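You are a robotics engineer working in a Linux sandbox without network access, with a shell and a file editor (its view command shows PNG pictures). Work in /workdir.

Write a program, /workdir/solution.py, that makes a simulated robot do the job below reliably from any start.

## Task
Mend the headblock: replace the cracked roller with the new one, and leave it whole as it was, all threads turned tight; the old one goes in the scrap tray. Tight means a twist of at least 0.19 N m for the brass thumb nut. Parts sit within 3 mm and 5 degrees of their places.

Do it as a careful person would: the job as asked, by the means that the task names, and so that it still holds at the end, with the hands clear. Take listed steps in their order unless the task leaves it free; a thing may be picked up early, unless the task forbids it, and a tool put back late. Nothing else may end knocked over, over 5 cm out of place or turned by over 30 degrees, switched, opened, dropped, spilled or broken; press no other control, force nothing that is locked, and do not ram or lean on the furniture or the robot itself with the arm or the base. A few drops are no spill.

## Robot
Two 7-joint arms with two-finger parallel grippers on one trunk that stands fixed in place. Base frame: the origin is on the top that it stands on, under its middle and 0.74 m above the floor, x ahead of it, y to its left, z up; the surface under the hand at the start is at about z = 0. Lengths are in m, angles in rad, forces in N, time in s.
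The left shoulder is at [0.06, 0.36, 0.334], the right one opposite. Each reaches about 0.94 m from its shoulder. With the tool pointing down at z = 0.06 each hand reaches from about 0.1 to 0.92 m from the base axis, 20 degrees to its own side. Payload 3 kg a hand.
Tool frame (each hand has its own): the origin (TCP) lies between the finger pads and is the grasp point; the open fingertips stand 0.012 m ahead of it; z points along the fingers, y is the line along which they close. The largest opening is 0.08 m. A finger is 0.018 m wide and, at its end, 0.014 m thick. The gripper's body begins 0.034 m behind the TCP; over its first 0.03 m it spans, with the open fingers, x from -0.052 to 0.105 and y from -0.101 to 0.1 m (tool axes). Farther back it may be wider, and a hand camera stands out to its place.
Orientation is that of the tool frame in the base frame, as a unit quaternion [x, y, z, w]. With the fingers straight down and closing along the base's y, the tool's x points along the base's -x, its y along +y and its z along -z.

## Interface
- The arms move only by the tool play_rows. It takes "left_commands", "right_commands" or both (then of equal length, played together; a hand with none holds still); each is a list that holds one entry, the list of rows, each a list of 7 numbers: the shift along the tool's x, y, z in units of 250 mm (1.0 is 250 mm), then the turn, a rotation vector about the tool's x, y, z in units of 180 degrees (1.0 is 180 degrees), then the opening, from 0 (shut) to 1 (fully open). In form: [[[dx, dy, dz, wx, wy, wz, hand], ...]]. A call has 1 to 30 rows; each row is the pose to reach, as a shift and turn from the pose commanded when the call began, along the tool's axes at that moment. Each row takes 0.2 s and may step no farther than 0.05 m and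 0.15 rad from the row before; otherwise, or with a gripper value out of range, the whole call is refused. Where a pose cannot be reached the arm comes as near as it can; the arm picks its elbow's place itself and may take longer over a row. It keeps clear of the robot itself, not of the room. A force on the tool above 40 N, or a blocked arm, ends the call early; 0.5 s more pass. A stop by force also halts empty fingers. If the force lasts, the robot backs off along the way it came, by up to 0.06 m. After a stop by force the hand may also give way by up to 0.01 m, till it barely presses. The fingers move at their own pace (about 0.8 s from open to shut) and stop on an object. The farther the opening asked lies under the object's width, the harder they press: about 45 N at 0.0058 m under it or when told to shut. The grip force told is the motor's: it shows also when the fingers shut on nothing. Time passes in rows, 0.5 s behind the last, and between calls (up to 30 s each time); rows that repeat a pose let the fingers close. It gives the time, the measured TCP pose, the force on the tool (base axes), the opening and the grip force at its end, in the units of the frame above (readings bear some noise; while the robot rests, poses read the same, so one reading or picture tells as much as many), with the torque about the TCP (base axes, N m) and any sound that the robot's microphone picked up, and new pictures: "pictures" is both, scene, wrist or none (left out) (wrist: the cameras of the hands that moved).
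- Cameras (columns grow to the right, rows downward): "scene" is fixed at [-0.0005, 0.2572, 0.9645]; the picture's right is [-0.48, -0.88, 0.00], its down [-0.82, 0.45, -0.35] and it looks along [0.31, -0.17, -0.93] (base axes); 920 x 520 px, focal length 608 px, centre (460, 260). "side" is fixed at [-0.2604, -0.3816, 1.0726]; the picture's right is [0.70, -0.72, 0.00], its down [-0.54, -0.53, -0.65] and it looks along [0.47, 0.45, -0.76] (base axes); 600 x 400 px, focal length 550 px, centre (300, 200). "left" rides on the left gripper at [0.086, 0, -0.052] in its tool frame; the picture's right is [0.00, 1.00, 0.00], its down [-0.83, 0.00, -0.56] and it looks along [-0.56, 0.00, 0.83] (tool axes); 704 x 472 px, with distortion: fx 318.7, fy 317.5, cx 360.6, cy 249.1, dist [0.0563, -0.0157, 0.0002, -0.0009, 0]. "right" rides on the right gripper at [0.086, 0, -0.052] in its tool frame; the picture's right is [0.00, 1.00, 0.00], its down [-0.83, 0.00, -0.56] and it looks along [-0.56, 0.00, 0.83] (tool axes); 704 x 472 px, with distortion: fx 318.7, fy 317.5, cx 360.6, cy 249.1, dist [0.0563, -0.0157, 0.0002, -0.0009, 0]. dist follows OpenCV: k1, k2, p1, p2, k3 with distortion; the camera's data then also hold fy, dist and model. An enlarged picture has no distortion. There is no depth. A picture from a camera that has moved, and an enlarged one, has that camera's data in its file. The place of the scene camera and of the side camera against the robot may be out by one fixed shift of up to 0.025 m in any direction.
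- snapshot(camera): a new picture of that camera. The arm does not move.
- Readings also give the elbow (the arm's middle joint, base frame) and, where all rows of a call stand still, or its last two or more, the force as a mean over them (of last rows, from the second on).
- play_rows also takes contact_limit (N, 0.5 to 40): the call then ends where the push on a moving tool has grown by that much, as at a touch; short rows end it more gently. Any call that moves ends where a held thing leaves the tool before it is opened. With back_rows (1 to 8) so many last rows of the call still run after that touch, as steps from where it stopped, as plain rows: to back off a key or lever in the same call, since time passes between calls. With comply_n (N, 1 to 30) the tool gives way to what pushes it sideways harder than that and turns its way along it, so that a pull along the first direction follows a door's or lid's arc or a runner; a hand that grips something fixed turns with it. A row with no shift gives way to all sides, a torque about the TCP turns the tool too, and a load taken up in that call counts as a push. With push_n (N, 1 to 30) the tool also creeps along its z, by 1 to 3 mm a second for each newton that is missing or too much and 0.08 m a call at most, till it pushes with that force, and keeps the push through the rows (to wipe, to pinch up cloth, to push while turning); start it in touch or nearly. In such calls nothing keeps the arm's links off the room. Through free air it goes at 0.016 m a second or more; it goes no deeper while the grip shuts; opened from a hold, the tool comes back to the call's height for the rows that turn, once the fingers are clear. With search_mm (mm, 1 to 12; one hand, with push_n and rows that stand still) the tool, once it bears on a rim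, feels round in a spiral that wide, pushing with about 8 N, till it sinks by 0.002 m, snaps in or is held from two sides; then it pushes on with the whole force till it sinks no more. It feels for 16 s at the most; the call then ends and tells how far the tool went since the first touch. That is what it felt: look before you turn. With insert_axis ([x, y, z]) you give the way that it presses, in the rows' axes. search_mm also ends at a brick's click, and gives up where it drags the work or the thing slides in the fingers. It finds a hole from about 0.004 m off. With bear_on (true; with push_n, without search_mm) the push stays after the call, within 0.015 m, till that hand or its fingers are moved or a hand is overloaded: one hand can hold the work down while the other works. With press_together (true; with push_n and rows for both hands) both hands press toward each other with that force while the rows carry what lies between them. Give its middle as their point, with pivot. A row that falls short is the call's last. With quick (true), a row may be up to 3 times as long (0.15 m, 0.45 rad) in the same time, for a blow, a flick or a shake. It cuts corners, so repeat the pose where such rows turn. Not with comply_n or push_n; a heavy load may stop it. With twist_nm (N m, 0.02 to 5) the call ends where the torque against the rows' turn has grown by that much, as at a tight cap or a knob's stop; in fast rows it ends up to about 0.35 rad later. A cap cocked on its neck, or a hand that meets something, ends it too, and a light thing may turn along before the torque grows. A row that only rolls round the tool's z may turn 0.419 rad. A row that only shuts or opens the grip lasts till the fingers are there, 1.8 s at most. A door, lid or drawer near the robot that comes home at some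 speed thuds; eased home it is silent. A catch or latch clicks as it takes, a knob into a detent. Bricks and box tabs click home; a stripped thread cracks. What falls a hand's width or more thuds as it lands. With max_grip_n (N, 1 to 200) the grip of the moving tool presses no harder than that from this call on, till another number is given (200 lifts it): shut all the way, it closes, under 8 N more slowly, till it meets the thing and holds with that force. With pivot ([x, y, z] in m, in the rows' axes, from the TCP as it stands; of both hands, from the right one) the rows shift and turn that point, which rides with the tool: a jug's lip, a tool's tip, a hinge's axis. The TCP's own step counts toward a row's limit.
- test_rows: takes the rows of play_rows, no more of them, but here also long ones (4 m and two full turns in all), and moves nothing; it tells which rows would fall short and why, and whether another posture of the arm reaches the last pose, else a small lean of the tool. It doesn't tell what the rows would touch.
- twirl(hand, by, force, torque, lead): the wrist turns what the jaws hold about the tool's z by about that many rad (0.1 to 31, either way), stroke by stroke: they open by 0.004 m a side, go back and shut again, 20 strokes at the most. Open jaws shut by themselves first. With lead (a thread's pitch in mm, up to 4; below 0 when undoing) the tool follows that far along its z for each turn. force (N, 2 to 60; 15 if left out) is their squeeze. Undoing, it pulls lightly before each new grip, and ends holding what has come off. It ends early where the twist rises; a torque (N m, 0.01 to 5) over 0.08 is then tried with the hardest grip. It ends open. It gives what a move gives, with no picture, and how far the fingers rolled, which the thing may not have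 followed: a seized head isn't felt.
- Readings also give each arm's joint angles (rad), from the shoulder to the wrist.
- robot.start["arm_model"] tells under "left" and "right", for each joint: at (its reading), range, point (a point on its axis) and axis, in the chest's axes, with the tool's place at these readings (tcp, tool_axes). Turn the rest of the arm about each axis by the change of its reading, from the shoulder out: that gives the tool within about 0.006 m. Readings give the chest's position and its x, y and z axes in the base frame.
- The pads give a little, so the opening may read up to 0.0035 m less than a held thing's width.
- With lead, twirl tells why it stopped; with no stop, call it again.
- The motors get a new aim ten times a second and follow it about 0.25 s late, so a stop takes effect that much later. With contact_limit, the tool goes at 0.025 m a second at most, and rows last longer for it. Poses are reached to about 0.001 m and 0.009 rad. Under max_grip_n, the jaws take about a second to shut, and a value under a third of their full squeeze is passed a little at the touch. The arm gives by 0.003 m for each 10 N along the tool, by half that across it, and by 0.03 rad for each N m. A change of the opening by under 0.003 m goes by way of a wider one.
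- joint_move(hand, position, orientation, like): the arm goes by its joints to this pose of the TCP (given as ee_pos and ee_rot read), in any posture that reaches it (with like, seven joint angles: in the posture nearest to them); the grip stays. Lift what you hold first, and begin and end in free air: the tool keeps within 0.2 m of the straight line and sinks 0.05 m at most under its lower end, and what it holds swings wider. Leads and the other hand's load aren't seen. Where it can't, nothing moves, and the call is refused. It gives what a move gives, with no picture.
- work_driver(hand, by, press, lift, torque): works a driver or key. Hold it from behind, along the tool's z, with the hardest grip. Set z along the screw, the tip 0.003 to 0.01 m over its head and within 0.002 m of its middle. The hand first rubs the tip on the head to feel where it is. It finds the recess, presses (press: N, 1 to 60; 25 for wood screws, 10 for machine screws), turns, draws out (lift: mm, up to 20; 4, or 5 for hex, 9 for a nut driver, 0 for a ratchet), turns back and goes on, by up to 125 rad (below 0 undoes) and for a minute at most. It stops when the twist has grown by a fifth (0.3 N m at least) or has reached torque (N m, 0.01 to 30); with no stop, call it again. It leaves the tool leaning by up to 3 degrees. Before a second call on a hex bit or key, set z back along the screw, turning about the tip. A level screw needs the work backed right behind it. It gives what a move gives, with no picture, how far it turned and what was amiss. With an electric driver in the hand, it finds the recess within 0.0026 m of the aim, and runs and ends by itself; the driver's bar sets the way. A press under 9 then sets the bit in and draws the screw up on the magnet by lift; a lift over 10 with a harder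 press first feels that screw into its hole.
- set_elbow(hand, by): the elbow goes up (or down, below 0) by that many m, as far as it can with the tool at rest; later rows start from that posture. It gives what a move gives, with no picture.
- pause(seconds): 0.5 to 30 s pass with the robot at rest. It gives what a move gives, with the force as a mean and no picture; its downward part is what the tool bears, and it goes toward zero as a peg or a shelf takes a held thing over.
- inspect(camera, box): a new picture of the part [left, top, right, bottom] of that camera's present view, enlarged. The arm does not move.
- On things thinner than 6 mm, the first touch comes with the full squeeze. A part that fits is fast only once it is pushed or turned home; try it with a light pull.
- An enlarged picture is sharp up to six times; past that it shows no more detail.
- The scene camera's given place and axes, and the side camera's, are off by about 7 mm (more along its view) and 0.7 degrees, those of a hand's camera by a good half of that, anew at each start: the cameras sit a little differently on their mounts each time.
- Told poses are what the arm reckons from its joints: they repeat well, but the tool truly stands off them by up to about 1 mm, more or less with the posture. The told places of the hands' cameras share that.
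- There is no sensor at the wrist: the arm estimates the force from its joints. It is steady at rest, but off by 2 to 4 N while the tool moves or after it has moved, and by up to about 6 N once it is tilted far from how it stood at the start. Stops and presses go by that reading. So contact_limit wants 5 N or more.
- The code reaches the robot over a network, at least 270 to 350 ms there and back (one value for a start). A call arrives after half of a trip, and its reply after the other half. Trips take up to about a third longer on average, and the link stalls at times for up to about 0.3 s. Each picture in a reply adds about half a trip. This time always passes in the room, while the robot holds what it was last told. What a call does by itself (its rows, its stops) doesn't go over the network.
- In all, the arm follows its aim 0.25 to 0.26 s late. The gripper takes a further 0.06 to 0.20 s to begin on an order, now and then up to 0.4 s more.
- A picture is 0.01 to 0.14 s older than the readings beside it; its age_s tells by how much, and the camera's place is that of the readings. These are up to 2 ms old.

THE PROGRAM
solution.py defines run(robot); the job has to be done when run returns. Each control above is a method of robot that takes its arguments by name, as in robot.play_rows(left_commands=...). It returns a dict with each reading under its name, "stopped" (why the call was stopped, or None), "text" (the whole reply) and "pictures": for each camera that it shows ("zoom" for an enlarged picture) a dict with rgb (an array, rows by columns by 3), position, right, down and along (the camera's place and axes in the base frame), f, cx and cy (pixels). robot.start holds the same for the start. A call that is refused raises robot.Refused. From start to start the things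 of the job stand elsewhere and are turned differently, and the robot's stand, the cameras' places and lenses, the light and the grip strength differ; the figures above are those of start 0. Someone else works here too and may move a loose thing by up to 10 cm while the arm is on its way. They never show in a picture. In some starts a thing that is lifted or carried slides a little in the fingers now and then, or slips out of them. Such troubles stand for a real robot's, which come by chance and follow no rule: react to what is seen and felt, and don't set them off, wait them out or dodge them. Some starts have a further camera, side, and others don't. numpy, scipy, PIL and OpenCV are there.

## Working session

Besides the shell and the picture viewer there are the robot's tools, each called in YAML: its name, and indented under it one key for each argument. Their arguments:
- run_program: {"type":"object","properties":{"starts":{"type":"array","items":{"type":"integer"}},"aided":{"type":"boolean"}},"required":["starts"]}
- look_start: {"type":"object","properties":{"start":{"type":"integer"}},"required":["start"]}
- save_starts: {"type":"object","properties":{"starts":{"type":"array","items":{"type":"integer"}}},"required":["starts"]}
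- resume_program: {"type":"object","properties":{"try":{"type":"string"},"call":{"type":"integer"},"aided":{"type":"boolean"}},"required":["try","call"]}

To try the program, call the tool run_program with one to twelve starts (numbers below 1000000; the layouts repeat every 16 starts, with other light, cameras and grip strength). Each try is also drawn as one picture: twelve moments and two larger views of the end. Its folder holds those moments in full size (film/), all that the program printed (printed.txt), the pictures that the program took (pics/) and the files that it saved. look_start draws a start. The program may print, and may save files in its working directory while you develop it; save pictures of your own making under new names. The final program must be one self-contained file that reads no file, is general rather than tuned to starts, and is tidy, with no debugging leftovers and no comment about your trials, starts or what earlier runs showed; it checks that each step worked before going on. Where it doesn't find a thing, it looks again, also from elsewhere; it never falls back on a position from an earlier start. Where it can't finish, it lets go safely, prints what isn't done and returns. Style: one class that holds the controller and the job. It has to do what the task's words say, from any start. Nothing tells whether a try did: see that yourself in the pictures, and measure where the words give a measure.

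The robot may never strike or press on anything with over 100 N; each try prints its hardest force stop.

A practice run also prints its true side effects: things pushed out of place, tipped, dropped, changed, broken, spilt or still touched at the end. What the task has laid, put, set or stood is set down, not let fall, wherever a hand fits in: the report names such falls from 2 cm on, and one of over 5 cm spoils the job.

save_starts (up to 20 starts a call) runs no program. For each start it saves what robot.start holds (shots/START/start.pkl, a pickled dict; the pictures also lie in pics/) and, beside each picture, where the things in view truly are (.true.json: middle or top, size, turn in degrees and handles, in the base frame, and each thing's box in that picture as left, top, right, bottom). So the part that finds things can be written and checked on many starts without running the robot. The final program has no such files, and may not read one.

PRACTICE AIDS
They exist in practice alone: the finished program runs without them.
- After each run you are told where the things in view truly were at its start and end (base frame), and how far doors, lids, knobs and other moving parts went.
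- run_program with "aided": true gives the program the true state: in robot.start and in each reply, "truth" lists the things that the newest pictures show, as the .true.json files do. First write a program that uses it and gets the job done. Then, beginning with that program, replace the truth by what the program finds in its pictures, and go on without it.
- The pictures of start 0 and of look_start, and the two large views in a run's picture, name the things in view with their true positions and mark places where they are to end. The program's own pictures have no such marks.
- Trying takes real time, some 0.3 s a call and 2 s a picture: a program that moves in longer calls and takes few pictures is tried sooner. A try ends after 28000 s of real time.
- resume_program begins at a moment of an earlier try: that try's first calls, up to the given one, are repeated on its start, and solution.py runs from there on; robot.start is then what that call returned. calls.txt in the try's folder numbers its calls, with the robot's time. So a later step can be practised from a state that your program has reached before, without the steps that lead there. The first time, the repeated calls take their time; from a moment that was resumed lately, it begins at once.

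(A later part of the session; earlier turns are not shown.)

```bash
cd /workdir; ls -la . dev tmp | head -80; cat dev/a_geom.py
```

```text
.:
total 64
drwxr-xr-x  8 agent agent  4096 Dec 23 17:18 .
drwxr-xr-x 22 root  root   4096 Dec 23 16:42 ..
drwxr-xr-x  2 agent agent  4096 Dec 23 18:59 dev
drwxr-xr-x  2 agent agent  4096 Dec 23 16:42 pics
drwxr-xr-x 17 agent agent  4096 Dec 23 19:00 runs
drwxr-xr-x 18 agent agent  4096 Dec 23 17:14 shots
-rw-r--r--  1 agent agent 20532 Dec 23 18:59 solution.py
drwxr-xr-x  3 agent agent  4096 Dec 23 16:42 start0
drwxr-xr-x  2 agent agent  4096 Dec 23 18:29 tmp

dev:
total 80
drwxr-xr-x 2 agent agent 4096 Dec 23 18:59 .
drwxr-xr-x 8 agent agent 4096 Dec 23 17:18 ..
-rw-r--r-- 1 agent agent 7794 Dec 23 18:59 a_geom.py
-rw-r--r-- 1 agent agent 3835 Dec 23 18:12 base.py
-rw-r--r-- 1 agent agent 9557 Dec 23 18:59 c_motion.py
-rw-r--r-- 1 agent agent 1123 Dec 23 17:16 e1.py
-rw-r--r-- 1 agent agent 1081 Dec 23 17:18 e2.py
-rw-r--r-- 1 agent agent 1797 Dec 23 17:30 e3.py
-rw-r--r-- 1 agent agent 1670 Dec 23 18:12 e4.py
-rw-r--r-- 1 agent agent 1636 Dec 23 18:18 e5.py
-rw-r--r-- 1 agent agent 2598 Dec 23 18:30 e6.py
-rw-r--r-- 1 agent agent 1827 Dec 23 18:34 e7.py
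-rw-r--r-- 1 agent agent 1009 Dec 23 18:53 e8.py
-rw-r--r-- 1 agent agent 3181 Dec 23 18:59 e9.py
-rw-r--r-- 1 agent agent 1731 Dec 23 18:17 k1.py
-rw-r--r-- 1 agent agent 2808 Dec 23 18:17 kin.py
-rw-r--r-- 1 agent agent  633 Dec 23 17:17 mont.py

tmp:
total 18140
drwxr-xr-x 2 agent agent    4096 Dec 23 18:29 .
drwxr-xr-x 8 agent agent    4096 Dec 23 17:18 ..
-rw-r--r-- 1 agent agent 1275612 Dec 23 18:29 a.png
-rw-r--r-- 1 agent agent 1423561 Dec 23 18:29 b.png
-rw-r--r-- 1 agent agent  376638 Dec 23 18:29 cov0.png
-rw-r--r-- 1 agent agent  352223 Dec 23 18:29 cov2.png
-rw-r--r-- 1 agent agent  349546 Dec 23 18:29 cov3.png
-rw-r--r-- 1 agent agent  298286 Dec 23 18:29 cov3z.png
-rw-r--r-- 1 agent agent  336515 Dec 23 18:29 cov_table.png
-rw-r--r-- 1 agent agent  384290 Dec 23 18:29 in0.png
-rw-r--r-- 1 agent agent  339078 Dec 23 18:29 in0z.png
-rw-r--r-- 1 agent agent  394691 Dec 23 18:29 in1.png
-rw-r--r-- 1 agent agent  352403 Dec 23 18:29 in2z.png
-rw-r--r-- 1 agent agent 2890370 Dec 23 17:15 m0.png
-rw-r--r-- 1 agent agent 2906092 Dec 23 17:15 m1.png
-rw-r--r-- 1 agent agent 3057106 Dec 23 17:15 m2.png
-rw-r--r-- 1 agent agent 2771343 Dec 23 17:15 m3.png
-rw-r--r-- 1 agent agent  372655 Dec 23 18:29 nonuts.png
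-rw-r--r-- 1 agent agent  361666 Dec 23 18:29 nut_table.png
-rw-r--r-- 1 agent agent  293554 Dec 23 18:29 stud.png
"""Mends the headblock: nuts off, cover off, roller swapped, cover on, nuts tight."""
from types import SimpleNamespace

import cv2
import numpy as np
from scipy import ndimage
from scipy.spatial.transform import Rotation

UP = np.array([0.0, 0.0, 1.0])
SIDE = {'right': 1.0, 'left': -1.0}
FULL_OPENING = 0.08
FINGERTIP = 0.012
CAMERA_AT = np.array([0.086, 0.0, -0.052])
CAMERA_TILT = np.arctan2(0.56, 0.83)


# ---------------------------------------------------------------- poses

def turned(vector):
    return Rotation.from_rotvec(vector).as_matrix()


def turn_between(first, second):
    """The rotation vector that takes the first axes to the second, in the first axes."""
    return Rotation.from_matrix(first.T @ second).as_rotvec()


def spun(yaw):
    return turned(yaw * UP)


def pointing_down(yaw, lean=0.0):
    """Tool axes with the camera looking toward yaw; a lean raises the camera's side."""
    return spun(yaw) @ np.diag([-1.0, 1.0, -1.0]) @ turned([0.0, lean, 0.0])


def yaw_of(axes):
    return np.arctan2(-axes[0, 1], axes[1, 1])


def heading(yaw):
    return np.array([np.cos(yaw), np.sin(yaw), 0.0])


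def wrapped(angle, period=2 * np.pi):
    return (angle + period / 2) % period - period / 2


def at_height(point, z):
    return np.array([point[0], point[1], z])


def apart(first, second):
    return np.hypot(first[..., 0] - second[..., 0], first[..., 1] - second[..., 1])


def placed(point, axes):
    return SimpleNamespace(at=np.array(point, float), axes=axes)


def glide(start, end, step=0.04, turn=0.14, sweep=None):
    """Poses from start (left out) to end; sweep is the change of yaw, if not the shortest."""
    if sweep is None:
        sweep = wrapped(yaw_of(end.axes) - yaw_of(start.axes))
    tilt = turn_between(spun(sweep) @ start.axes, end.axes)
    count = max(np.linalg.norm(end.at - start.at) / step, (abs(sweep) + np.linalg.norm(tilt)) / turn)
    count = max(1, int(np.ceil(count)))
    return [placed(start.at + part * (end.at - start.at), spun(part * sweep) @ start.axes @ turned(part * tilt))
            for part in np.arange(1, count + 1) / count]


# ---------------------------------------------------------------- the arms and what they must miss

def read_arm(start, hand):
    model, chest = start['arm_model'][hand], np.array(start['chest position'])
    frame = np.array(start['chest axes']).T
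    low, high = np.array(model['range']).T
    axes = np.array(model['axis']) @ frame.T
    return SimpleNamespace(
        zero=np.array(model['at']), low=low, high=high, side=SIDE[hand],
        points=np.array(model['point']) @ frame.T + chest, axes=axes / np.linalg.norm(axes, axis=1)[:, None],
        tcp=frame @ model['tcp'] + chest,
        tool=Rotation.from_matrix(frame @ np.array(model['tool_axes']).T).as_matrix())


def forward(arm, postures):
    """Joint points, joint axes, TCP and tool axes for many postures."""
    postures = np.atleast_2d(postures)
    frame, shift = np.tile(np.eye(3), (len(postures), 1, 1)), np.zeros((len(postures), 3))
    points, axes = [], []
    for joint in range(7):
        points.append(frame @ arm.points[joint] + shift)
        axes.append(frame @ arm.axes[joint])
        frame = frame @ turned(np.outer(postures[:, joint] - arm.zero[joint], arm.axes[joint]))
        shift = points[-1] - frame @ arm.points[joint]
    return np.stack(points, 1), np.stack(axes, 1), frame @ arm.tcp + shift, frame @ arm.tool


def inverse(arm, postures, at, tool_axes, rounds=25):
    """The nearest postures that reach the poses, and by how much each misses."""
    postures = np.atleast_2d(postures).copy()
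    for _ in range(rounds):
        points, axes, tcp, tool = forward(arm, postures)
        twist = Rotation.from_matrix(tool_axes @ tool.transpose(0, 2, 1)).as_rotvec()
        error = np.hstack([at - tcp, 0.3 * twist])
        miss = np.linalg.norm(error, axis=1)
        if miss.max() < 3e-4:
            break
        rates = np.concatenate([np.cross(axes, tcp[:, None] - points), 0.3 * axes], 2)
        damped = rates.transpose(0, 2, 1) @ rates + 1e-4 * np.eye(6)
        change = (rates @ np.linalg.solve(damped, error[..., None]))[..., 0]
        change *= np.minimum(1, 0.4 / (np.abs(change).max(1, keepdims=True) + 1e-9))
        postures = np.clip(postures + change, arm.low, arm.high)
    return postures, miss


def seed_posture(arm, pose, swivel):
    """A rough elbow-up posture for the pose, with the elbow swung outward by swivel."""
    reach = pose.at - arm.points[0]
    bearing = arm.side * np.arctan2(reach[1], reach[0])
    middle = (arm.low[6] + arm.high[6]) / 2
    roll = middle + wrapped(bearing - arm.side * yaw_of(pose.axes) + 0.5 * swivel - middle)
    posture = [bearing - swivel, 0.4, swivel, 2.2, -0.8 * swivel, 0.6, roll]
    return np.clip(posture, arm.low + 0.1, arm.high - 0.1)


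def arm_balls(arm, postures):
    """The arm as balls: 7 for its foot and shoulder, then the links, then 9 for the hand."""
    points, axes, tcp, tool = forward(arm, postures)
    shoulder, upper, elbow, wrist = points[:, 0], points[:, 2], points[:, 3], points[:, 5]
    forearm = axes[:, 4] * np.sign(np.sum(axes[:, 4] * (wrist - elbow), 1))[:, None]
    x, y, z = tool[..., 0], tool[..., 1], tool[..., 2]
    balls = [(shoulder - k * UP, r) for k, r in ((0.29, 0.095), (0.21, 0.08), (0.13, 0.07), (0.06, 0.07))]
    balls += [(shoulder + k * axes[:, 1], 0.065) for k in (-0.07, 0, 0.07)]
    balls += [(shoulder + k * (upper - shoulder), 0.065) for k in (0.25, 0.45, 0.65, 0.85)]
    balls += [(elbow + k * axes[:, 3], 0.06) for k in (-0.055, 0, 0.055)]
    balls += [(wrist - k * forearm, 0.058) for k in (0.33, 0.27, 0.21)]
    balls += [(wrist - k * forearm - 0.075 * axes[:, 5], 0.04) for k in (0.14, 0.07, 0)]
    balls += [(wrist, 0.055)]
    balls += [(tcp - k * z, 0.05) for k in (0.245, 0.19, 0.135)]
    balls += [(tcp - 0.066 * z + k * y, 0.035) for k in (-0.07, -0.035, 0, 0.035, 0.07)]
    balls += [(tcp - 0.062 * z + 0.085 * x, 0.035)]
    return np.stack([centre for centre, _ in balls], 1), np.array([radius for _, radius in balls])


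def posture_margin(arm, postures, other_balls):
    """How far the postures stay from the trunk, the other arm, the own foot and the joints' ends."""
    postures = np.atleast_2d(postures)
    centres, radii = arm_balls(arm, postures)
    moving, sizes = centres[:, 7:], radii[7:]
    trunk = np.hypot(moving[..., 0], moving[..., 1]) - 0.03 - sizes
    bracket = np.maximum(np.abs(moving - [0.0, 0.0, 0.05]) - [0.075, 0.035, 0.06], 0)
    bracket = np.linalg.norm(bracket, axis=2) - sizes
    other = np.linalg.norm(moving[:, :, None] - other_balls[0][0], axis=3) - sizes[:, None] - other_balls[1]
    own = np.linalg.norm(centres[:, -10:, None] - centres[:, None, :7], axis=3) - radii[-10:, None] - radii[:7]
    joints = 0.2 * np.minimum(postures - arm.low, arm.high - postures).min(1)
    return np.min([trunk.min(1), bracket.min(1), other.min((1, 2)), own.min((1, 2)), joints], axis=0)


def hand_margin(pose, opening, tops, load=None):
    """How far the hand stays from the tops of things. Each box is (x, y, half x, half y, lowest z)."""
    local = (tops[apart(tops, pose.at) < 0.3] - pose.at) @ pose.axes
    if not len(local):
        return 0.1
    half = opening / 2
    boxes = [(0, 0, 0.052, 0.101, -0.034), (0.08, 0, 0.032, 0.03, -0.032),
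             (0, 0, 0.009, half + 0.014, FINGERTIP), (0, 0, 0.011, half + 0.034, -0.008)]
    boxes = np.array(boxes + ([load] if load else []))
    beyond = np.stack([np.abs(local[:, None, 0] - boxes[:, 0]) - boxes[:, 2],
                       np.abs(local[:, None, 1] - boxes[:, 1]) - boxes[:, 3],
                       local[:, None, 2] - boxes[:, 4]], 2)
    return (np.linalg.norm(np.maximum(beyond, 0), axis=2) + np.minimum(beyond.max(2), 0)).min()
```

```bash
cd /workdir; cat dev/c_motion.py; cat dev/e9.py 2>/dev/null | head -120; ls runs
```

```text
# ---------------------------------------------------------------- the controller and the job

class Trouble(Exception):
    """A step could not be done."""


class HeadblockMender:
    def __init__(self, robot):
        self.robot = robot
        self.state = robot.start
        self.arms = {hand: read_arm(robot.start, hand) for hand in SIDE}
        self.aims = {hand: self.measured(hand) for hand in SIDE}
        self.doubt = {hand: 1.0 for hand in SIDE}
        self.openings = {hand: FULL_OPENING for hand in SIDE}
        self.mounts = {hand: np.zeros(6) for hand in SIDE}
        self.hand = 'right'
        self.load = None

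    # ------------------------------------------------------------ readings and rows

    def call(self, control, **arguments):
        reply = getattr(self.robot, control)(**arguments)
        if 'left_ee_pos' in reply:
            self.state = reply
        return reply

    def reading(self, name, hand=None):
        return np.array(self.state[f'{hand or self.hand}_{name}'])

    def measured(self, hand=None):
        return placed(self.reading('ee_pos', hand), Rotation.from_quat(self.reading('ee_rot', hand)).as_matrix())

    @property
    def aim(self):
        """The pose last commanded, which the rows of the next call start from."""
        return self.aims[self.hand]

    @property
    def arm(self):
        return self.arms[self.hand]

    def rows(self, poses, openings):
        return [[[*map(float, self.aim.axes.T @ (pose.at - self.aim.at) / 0.25),
                  *map(float, turn_between(self.aim.axes, pose.axes) / np.pi), float(opening / FULL_OPENING)]
                 for pose, opening in zip(poses, openings)]]

    def play(self, poses, openings=None, touching=False, **limits):
        """Plays the poses; tells whether the tool got to the last one."""
        openings = openings or [self.openings[self.hand]] * len(poses)
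        for first in range(0, len(poses), 30):
            part, grips = poses[first:first + 30], openings[first:first + 30]
            start = self.aim
            reply = self.call('play_rows', **{f'{self.hand}_commands': self.rows(part, grips)}, **limits)
            self.openings[self.hand] = grips[-1]
            end, now = part[-1], self.measured()
            off = turn_between(end.axes, now.axes)
            if reply['stopped'] or np.linalg.norm(now.at - end.at) > 0.005 or np.linalg.norm(off) > 0.05:
                self.aims[self.hand], self.doubt[self.hand] = now, 1.0
                return False
            self.doubt[self.hand] += 0.01 + (np.linalg.norm(end.at - start.at) / 0.2) ** 2
            gain = 0.0 if touching else self.doubt[self.hand] / (self.doubt[self.hand] + 1)
            self.doubt[self.hand] *= 1 - gain
            self.aims[self.hand] = placed(end.at + gain * (now.at - end.at), end.axes @ turned(min(gain, 0.25) * off))
        return True

    def shift(self, point, axes=None, step=0.04, **limits):
        goal = placed(point, self.aim.axes if axes is None else axes)
        return self.play(glide(self.aim, goal, step), **limits)

    def set_jaws(self, opening, **limits):
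        self.play([self.aim], [opening], touching=True, **limits)
        return float(self.reading('gripper_width'))

    def in_reach(self, poses):
        poses = poses[::-1][::int(np.ceil(len(poses) / 30))][::-1]
        rows = self.rows(poses, [self.openings[self.hand]] * len(poses))
        return 'fall short' not in self.call('test_rows', **{f'{self.hand}_commands': rows})['text']

    def swing(self, pose, posture):
        """Goes to the pose by the joints; tells whether the robot agreed to."""
        try:
            reply = self.call('joint_move', hand=self.hand, position=pose.at.tolist(), like=posture.tolist(),
                              orientation=Rotation.from_matrix(pose.axes).as_quat().tolist())
        except self.robot.Refused:
            return False
        there = not reply['stopped'] and np.linalg.norm(self.measured().at - pose.at) < 0.004
        self.aims[self.hand], self.doubt[self.hand] = pose if there else self.measured(), 0.5
        return there

    # ------------------------------------------------------------ planning and travel

    def other_balls(self):
        other = next(hand for hand in SIDE if hand != self.hand)
        return arm_balls(self.arms[other], self.reading('joint angles', other))

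    def follow(self, postures, sequences):
        """The postures after each pose of the sequences, and the least margin on each."""
        margins, visited, other = np.inf, [], self.other_balls()
        for poses in zip(*sequences):
            postures, miss = inverse(self.arm, postures, np.array([pose.at for pose in poses]),
                                     np.array([pose.axes for pose in poses]))
            margin = np.where(miss < 0.002, posture_margin(self.arm, postures, other), -0.05 - miss)
            margins = np.minimum(margins, margin)
            visited.append(postures)
        return visited, margins

    def plans(self, sequences, costs, tops, opening, wanted=0.015):
        """Ranks sequences of poses, best first, each with the posture that suits it."""
        swivels = np.array([-0.4, 0.0, 0.4, 0.8])
        repeated = [sequence for sequence in sequences for _ in swivels]
        seeds = [seed_posture(self.arm, sequence[0], swivel) for sequence in sequences for swivel in swivels]
        visited, margins = self.follow(np.array(seeds), repeated)
        margins = margins.reshape(len(sequences), -1)
        scores = np.minimum(margins, 0.025) - 0.002 * np.abs(swivels - 0.3)
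        found = []
        for index, (sequence, cost) in enumerate(zip(sequences, costs)):
            best = scores[index].argmax()
            if margins[index, best] < -0.012:
                continue
            room = min(hand_margin(pose, opening, tops, self.load) for pose in sequence)
            found.append(SimpleNamespace(
                index=index, poses=sequence, posture=visited[0][index * len(swivels) + best], room=room,
                margin=margins[index, best], score=scores[index, best] + min(room, wanted) - cost))
        return sorted(found, key=lambda plan: -plan.score)

    def route(self, goal, sweep, tops):
        """Up, across and down to the goal, no higher than the things on the way ask for."""
        opening = float(self.reading('gripper_width'))
        start = self.aim
        ends = min(hand_margin(pose, opening, tops, self.load) for pose in (start, goal))
        for height in np.arange(min(start.at[2], goal.at[2]), 0.46, 0.02):
            first = placed(at_height(start.at, max(height, start.at[2])), start.axes)
            last = placed(at_height(goal.at, max(height, goal.at[2])), goal.axes)
            across = glide(first, last, sweep=sweep)
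            fine = glide(first, last, step=0.015, sweep=sweep)
            if min(hand_margin(pose, opening, tops, self.load) for pose in fine) >= min(0.02, ends - 0.001):
                break
        rise = glide(start, first) if first.at[2] > start.at[2] + 1e-4 else []
        sink = glide(last, goal) if last.at[2] > goal.at[2] + 1e-4 else []
        return rise + across + sink

    def travel(self, plan, tops, verify=True):
        """Brings the hand to the plan's first pose, in a posture that can do the rest."""
        goal, posture = plan.poses[0], self.reading('joint angles')
        sweep = wrapped(yaw_of(goal.axes) - yaw_of(self.aim.axes))
        bearings = (plan.posture[0] + plan.posture[2]) - (posture[0] + posture[2])
        by_joints = self.arm.side * (bearings - (plan.posture[6] - posture[6]))
        sweep += 2 * np.pi * np.round((by_joints - sweep) / (2 * np.pi))
        path = self.route(goal, sweep, tops)
        rest = plan.poses[1:]
        start_margin = posture_margin(self.arm, posture, self.other_balls())[0]
        if self.follow(posture, [path + rest])[1][0] > min(plan.margin, start_margin, 0.012) - 0.004:
            if not verify or self.in_reach(path + rest):
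                return self.play(path)
        return self.change_posture(plan, tops) and (not rest or self.in_reach(rest))

    def change_posture(self, plan, tops):
        goal, opening = plan.poses[0], float(self.reading('gripper_width'))
        for height in np.arange(min(self.aim.at[2], goal.at[2]), 0.46, 0.03):
            ends = [placed(at_height(pose.at, max(height, pose.at[2])), pose.axes) for pose in (self.aim, goal)]
            first = inverse(self.arm, self.reading('joint angles'), ends[0].at, ends[0].axes)[0][0]
            last = inverse(self.arm, plan.posture, ends[1].at, ends[1].axes)[0][0]
            _, _, tcps, tools = forward(self.arm, np.linspace(first, last, 20))
            if min(hand_margin(placed(tcp, tool), opening, tops, self.load) for tcp, tool in zip(tcps, tools)) > 0.03 \
                    and tcps[:, 2].min() > 0.07:
                break
        if ends[0].at[2] > self.aim.at[2] + 1e-4:
            self.shift(ends[0].at)
        return self.swing(ends[1], last) and (ends[1].at[2] < goal.at[2] + 1e-4 or self.shift(goal.at, goal.axes))

    def park(self, hand):
        """Folds an arm away, high up, with the flat of its shoulder toward the work."""
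        working, self.hand = self.hand, hand
        posture = np.array([0.6, -0.1, -0.86, 1.75, -0.08, 1.45, -0.8])
        _, _, tcp, tool = forward(self.arm, posture)
        self.shift(at_height(self.aim.at, max(self.aim.at[2], 0.42)))
        parked = self.swing(placed(tcp[0], tool[0]), posture)
        self.hand = working
        return parked

import pickle, time
def things(rep, name):
    return [x for x in rep['truth'] if x['name'] == name]
def run(robot):
    m = HeadblockMender(robot); S = robot.start
    hb = things(S, 'headblock')[0]; c = np.array(hb['centre']); psi = np.radians(hb['yaw']+90)
    lf = things(S, 'headblock leaflet')[0]
    g = np.array([[a, b, (b+0.0965)*1.373] for a in np.arange(-.21,.211,.01) for b in np.arange(-.0965,.097,.01)])
    tops = g @ spun(np.radians(lf['yaw'])).T + at_height(lf['centre'], 0)
    g = np.array([[a, b, .072] for a in np.arange(-.1,.101,.01) for b in (-.02,0,.02)])
    tops = np.vstack([tops, g @ spun(np.radians(hb['yaw'])).T + at_height(c, 0)])
    print('park', m.park('left'), m.reading('joint angles','left'), m.reading('ee_pos','left'), m.state['time_s'])
    m.shift(at_height(m.aim.at, 0.42))
    def snap(tag):
        rep = m.call('snapshot', camera='right'); pic = dict(rep['pictures']['right']); pic['truth'] = rep['truth']; pic['ee'] = (m.reading('ee_pos'), m.reading('ee_rot'), m.reading('joint angles'))
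        pickle.dump(pic, open(tag+'.pkl','wb'))
    def go(seqs, tag, costs=None):
        t = time.time(); pl = m.plans(seqs, costs if costs is not None else [0]*len(seqs), tops, 0.08); t = time.time()-t
        if not pl: print(tag, 'no plan'); return
        ok = m.travel(pl[0], tops)
        print(tag, ok, pl[0].index, 'margin %.3f room %.3f' % (pl[0].margin, pl[0].room), 'plan %.1fs' % t, m.state['time_s'], m.reading('joint angles'), ((m.measured().at-pl[0].poses[0].at)*1000).round(1))
        return pl[0]
    for k, (p, yaw, lean) in enumerate([((.30,-.15,.42),90,30), ((.30,.12,.40),90,10), ((.28,.2,.30),60,0), ((.28,.05,.36),0,20)]):
        go([[placed(p, pointing_down(np.radians(yaw), np.radians(lean)))]], f'survey{k}'); snap(f'survey{k}')
    for k, (yaw, z, back) in enumerate([(0,.21,0.0), (0,.125,-0.025), (60,.15,0.0), (120,.14,-.01), (180,.125,-0.025), (180,.2,0.0)]):
        seqs, costs = [], []
        for dy in (0,-15,15,-30,30):
            for dz in (0, .04):
                y = psi + np.radians(yaw+dy)
                seqs.append([placed(at_height(c, z+dz) - back*heading(y), pointing_down(y))]); costs.append(abs(dy)*1e-4+dz*.1)
        if go(seqs, f'cal{k}', costs): snap(f'cal{k}')
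    for n in things(S, 'brass thumb nut'):
        seqs, costs = [], []
        for half in (67.5, 45, 22.5):
            for y in np.radians(np.arange(0, 360, 15)):
                hh = np.radians(half); p = at_height(n['centre'], .0725)
                seqs.append([placed(p+.045*UP, pointing_down(y))] + [placed(p, pointing_down(y+f*hh)) for f in (0,-.5,-1,0,.5,1)]); costs.append((67.5-half)*2e-4)
        pl = m.plans(seqs, costs, tops, 0.04)
        print('stroke', n['centre'], [(p.index//24, p.index%24*15, round(p.margin,3), round(p.room,3)) for p in pl[:4]])
        print('   ', m.travel(pl[0], tops), m.reading('joint angles'), m.state['time_s'])
    for name, z in (('new roller', 0.021),):
        p = at_height(things(S, name)[0]['centre'], z)
        seqs = [[placed(p+.07*UP, pointing_down(y)), placed(p, pointing_down(y))] for y in np.radians(np.arange(0, 360, 15))]
        if go(seqs, name): snap('roller')
002_start0
003_start0
004_start0
005_start0
005_start2
006_start0
007_start0
008_start0
009_start0
010_start0
011_start0
012_start3
012_start5
012_start7
012_start9
```

```bash
cd /workdir; cat > dev/pk2png.py <<'E'
import sys,pickle,cv2,numpy as np
out,cols,scale=sys.argv[1],int(sys.argv[2]),float(sys.argv[3])
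ims=[]
for f in sys.argv[4:]:
    p=pickle.load(open(f,'rb')); im=cv2.resize(p['rgb'][...,::-1].copy(),(int(704*scale),int(472*scale)),interpolation=cv2.INTER_AREA)
    cv2.putText(im,'/'.join(f.split('/')[-2:]),(3,12),0,.4,(0,0,255),1); ims.append(im)
while len(ims)%cols: ims.append(ims[0]*0)
cv2.imwrite(out,np.vstack([np.hstack(ims[i:i+cols]) for i in range(0,len(ims),cols)]))
E
python3 dev/pk2png.py tmp/a.png 2 1 runs/012_start3/survey*.pkl; python3 dev/pk2png.py tmp/b.png 2 1 runs/012_start3/cal*.pkl
```

```text
(no output)
```

View /workdir/tmp/a.png

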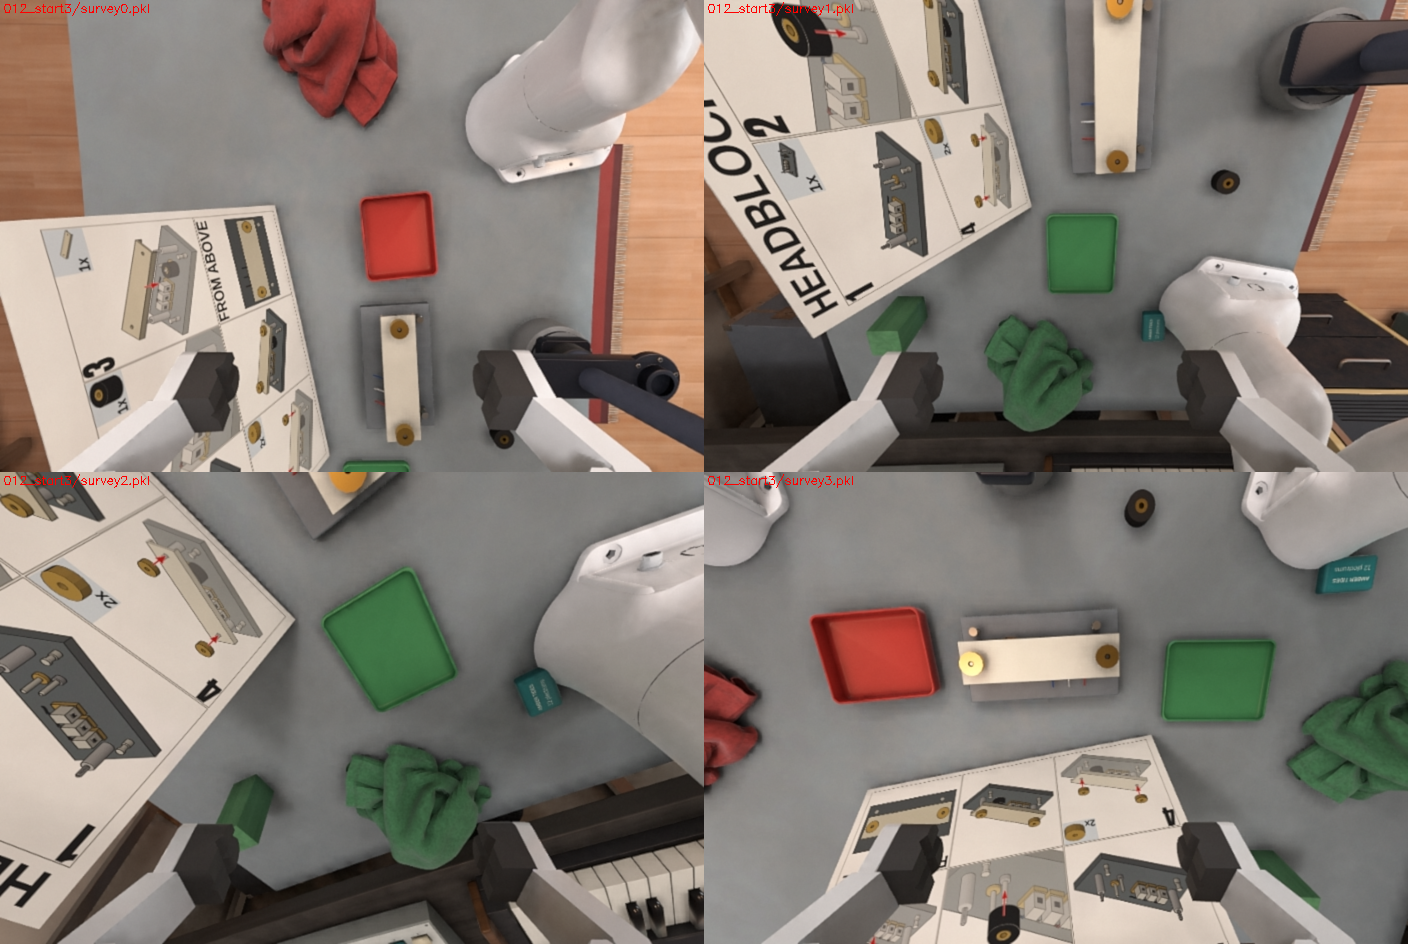

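View /workdir/tmp/b.png

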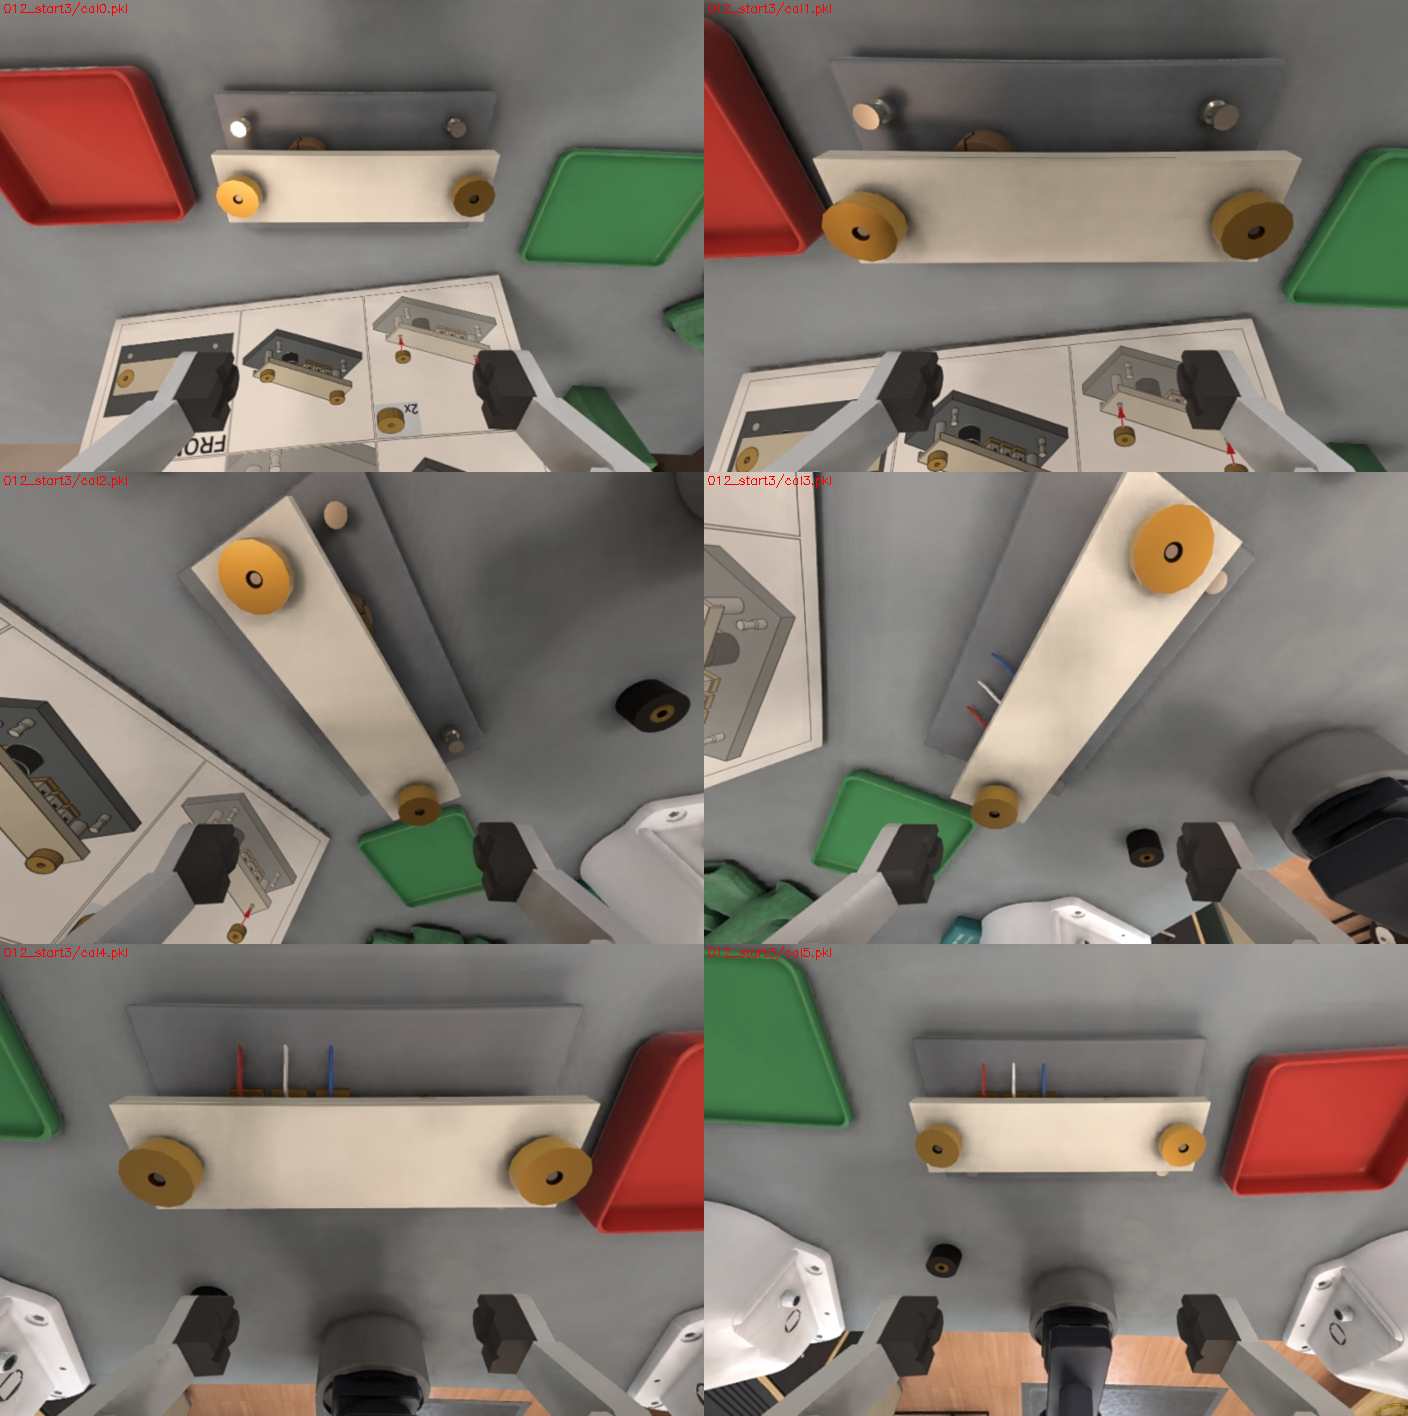

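```bash
cd /workdir; python3 dev/pk2png.py tmp/a.png 4 0.6 runs/012_start{5,7,9}/survey*.pkl; python3 dev/pk2png.py tmp/b.png 2 1 runs/007_start0/open*.pkl
```

```text
(no output)
```

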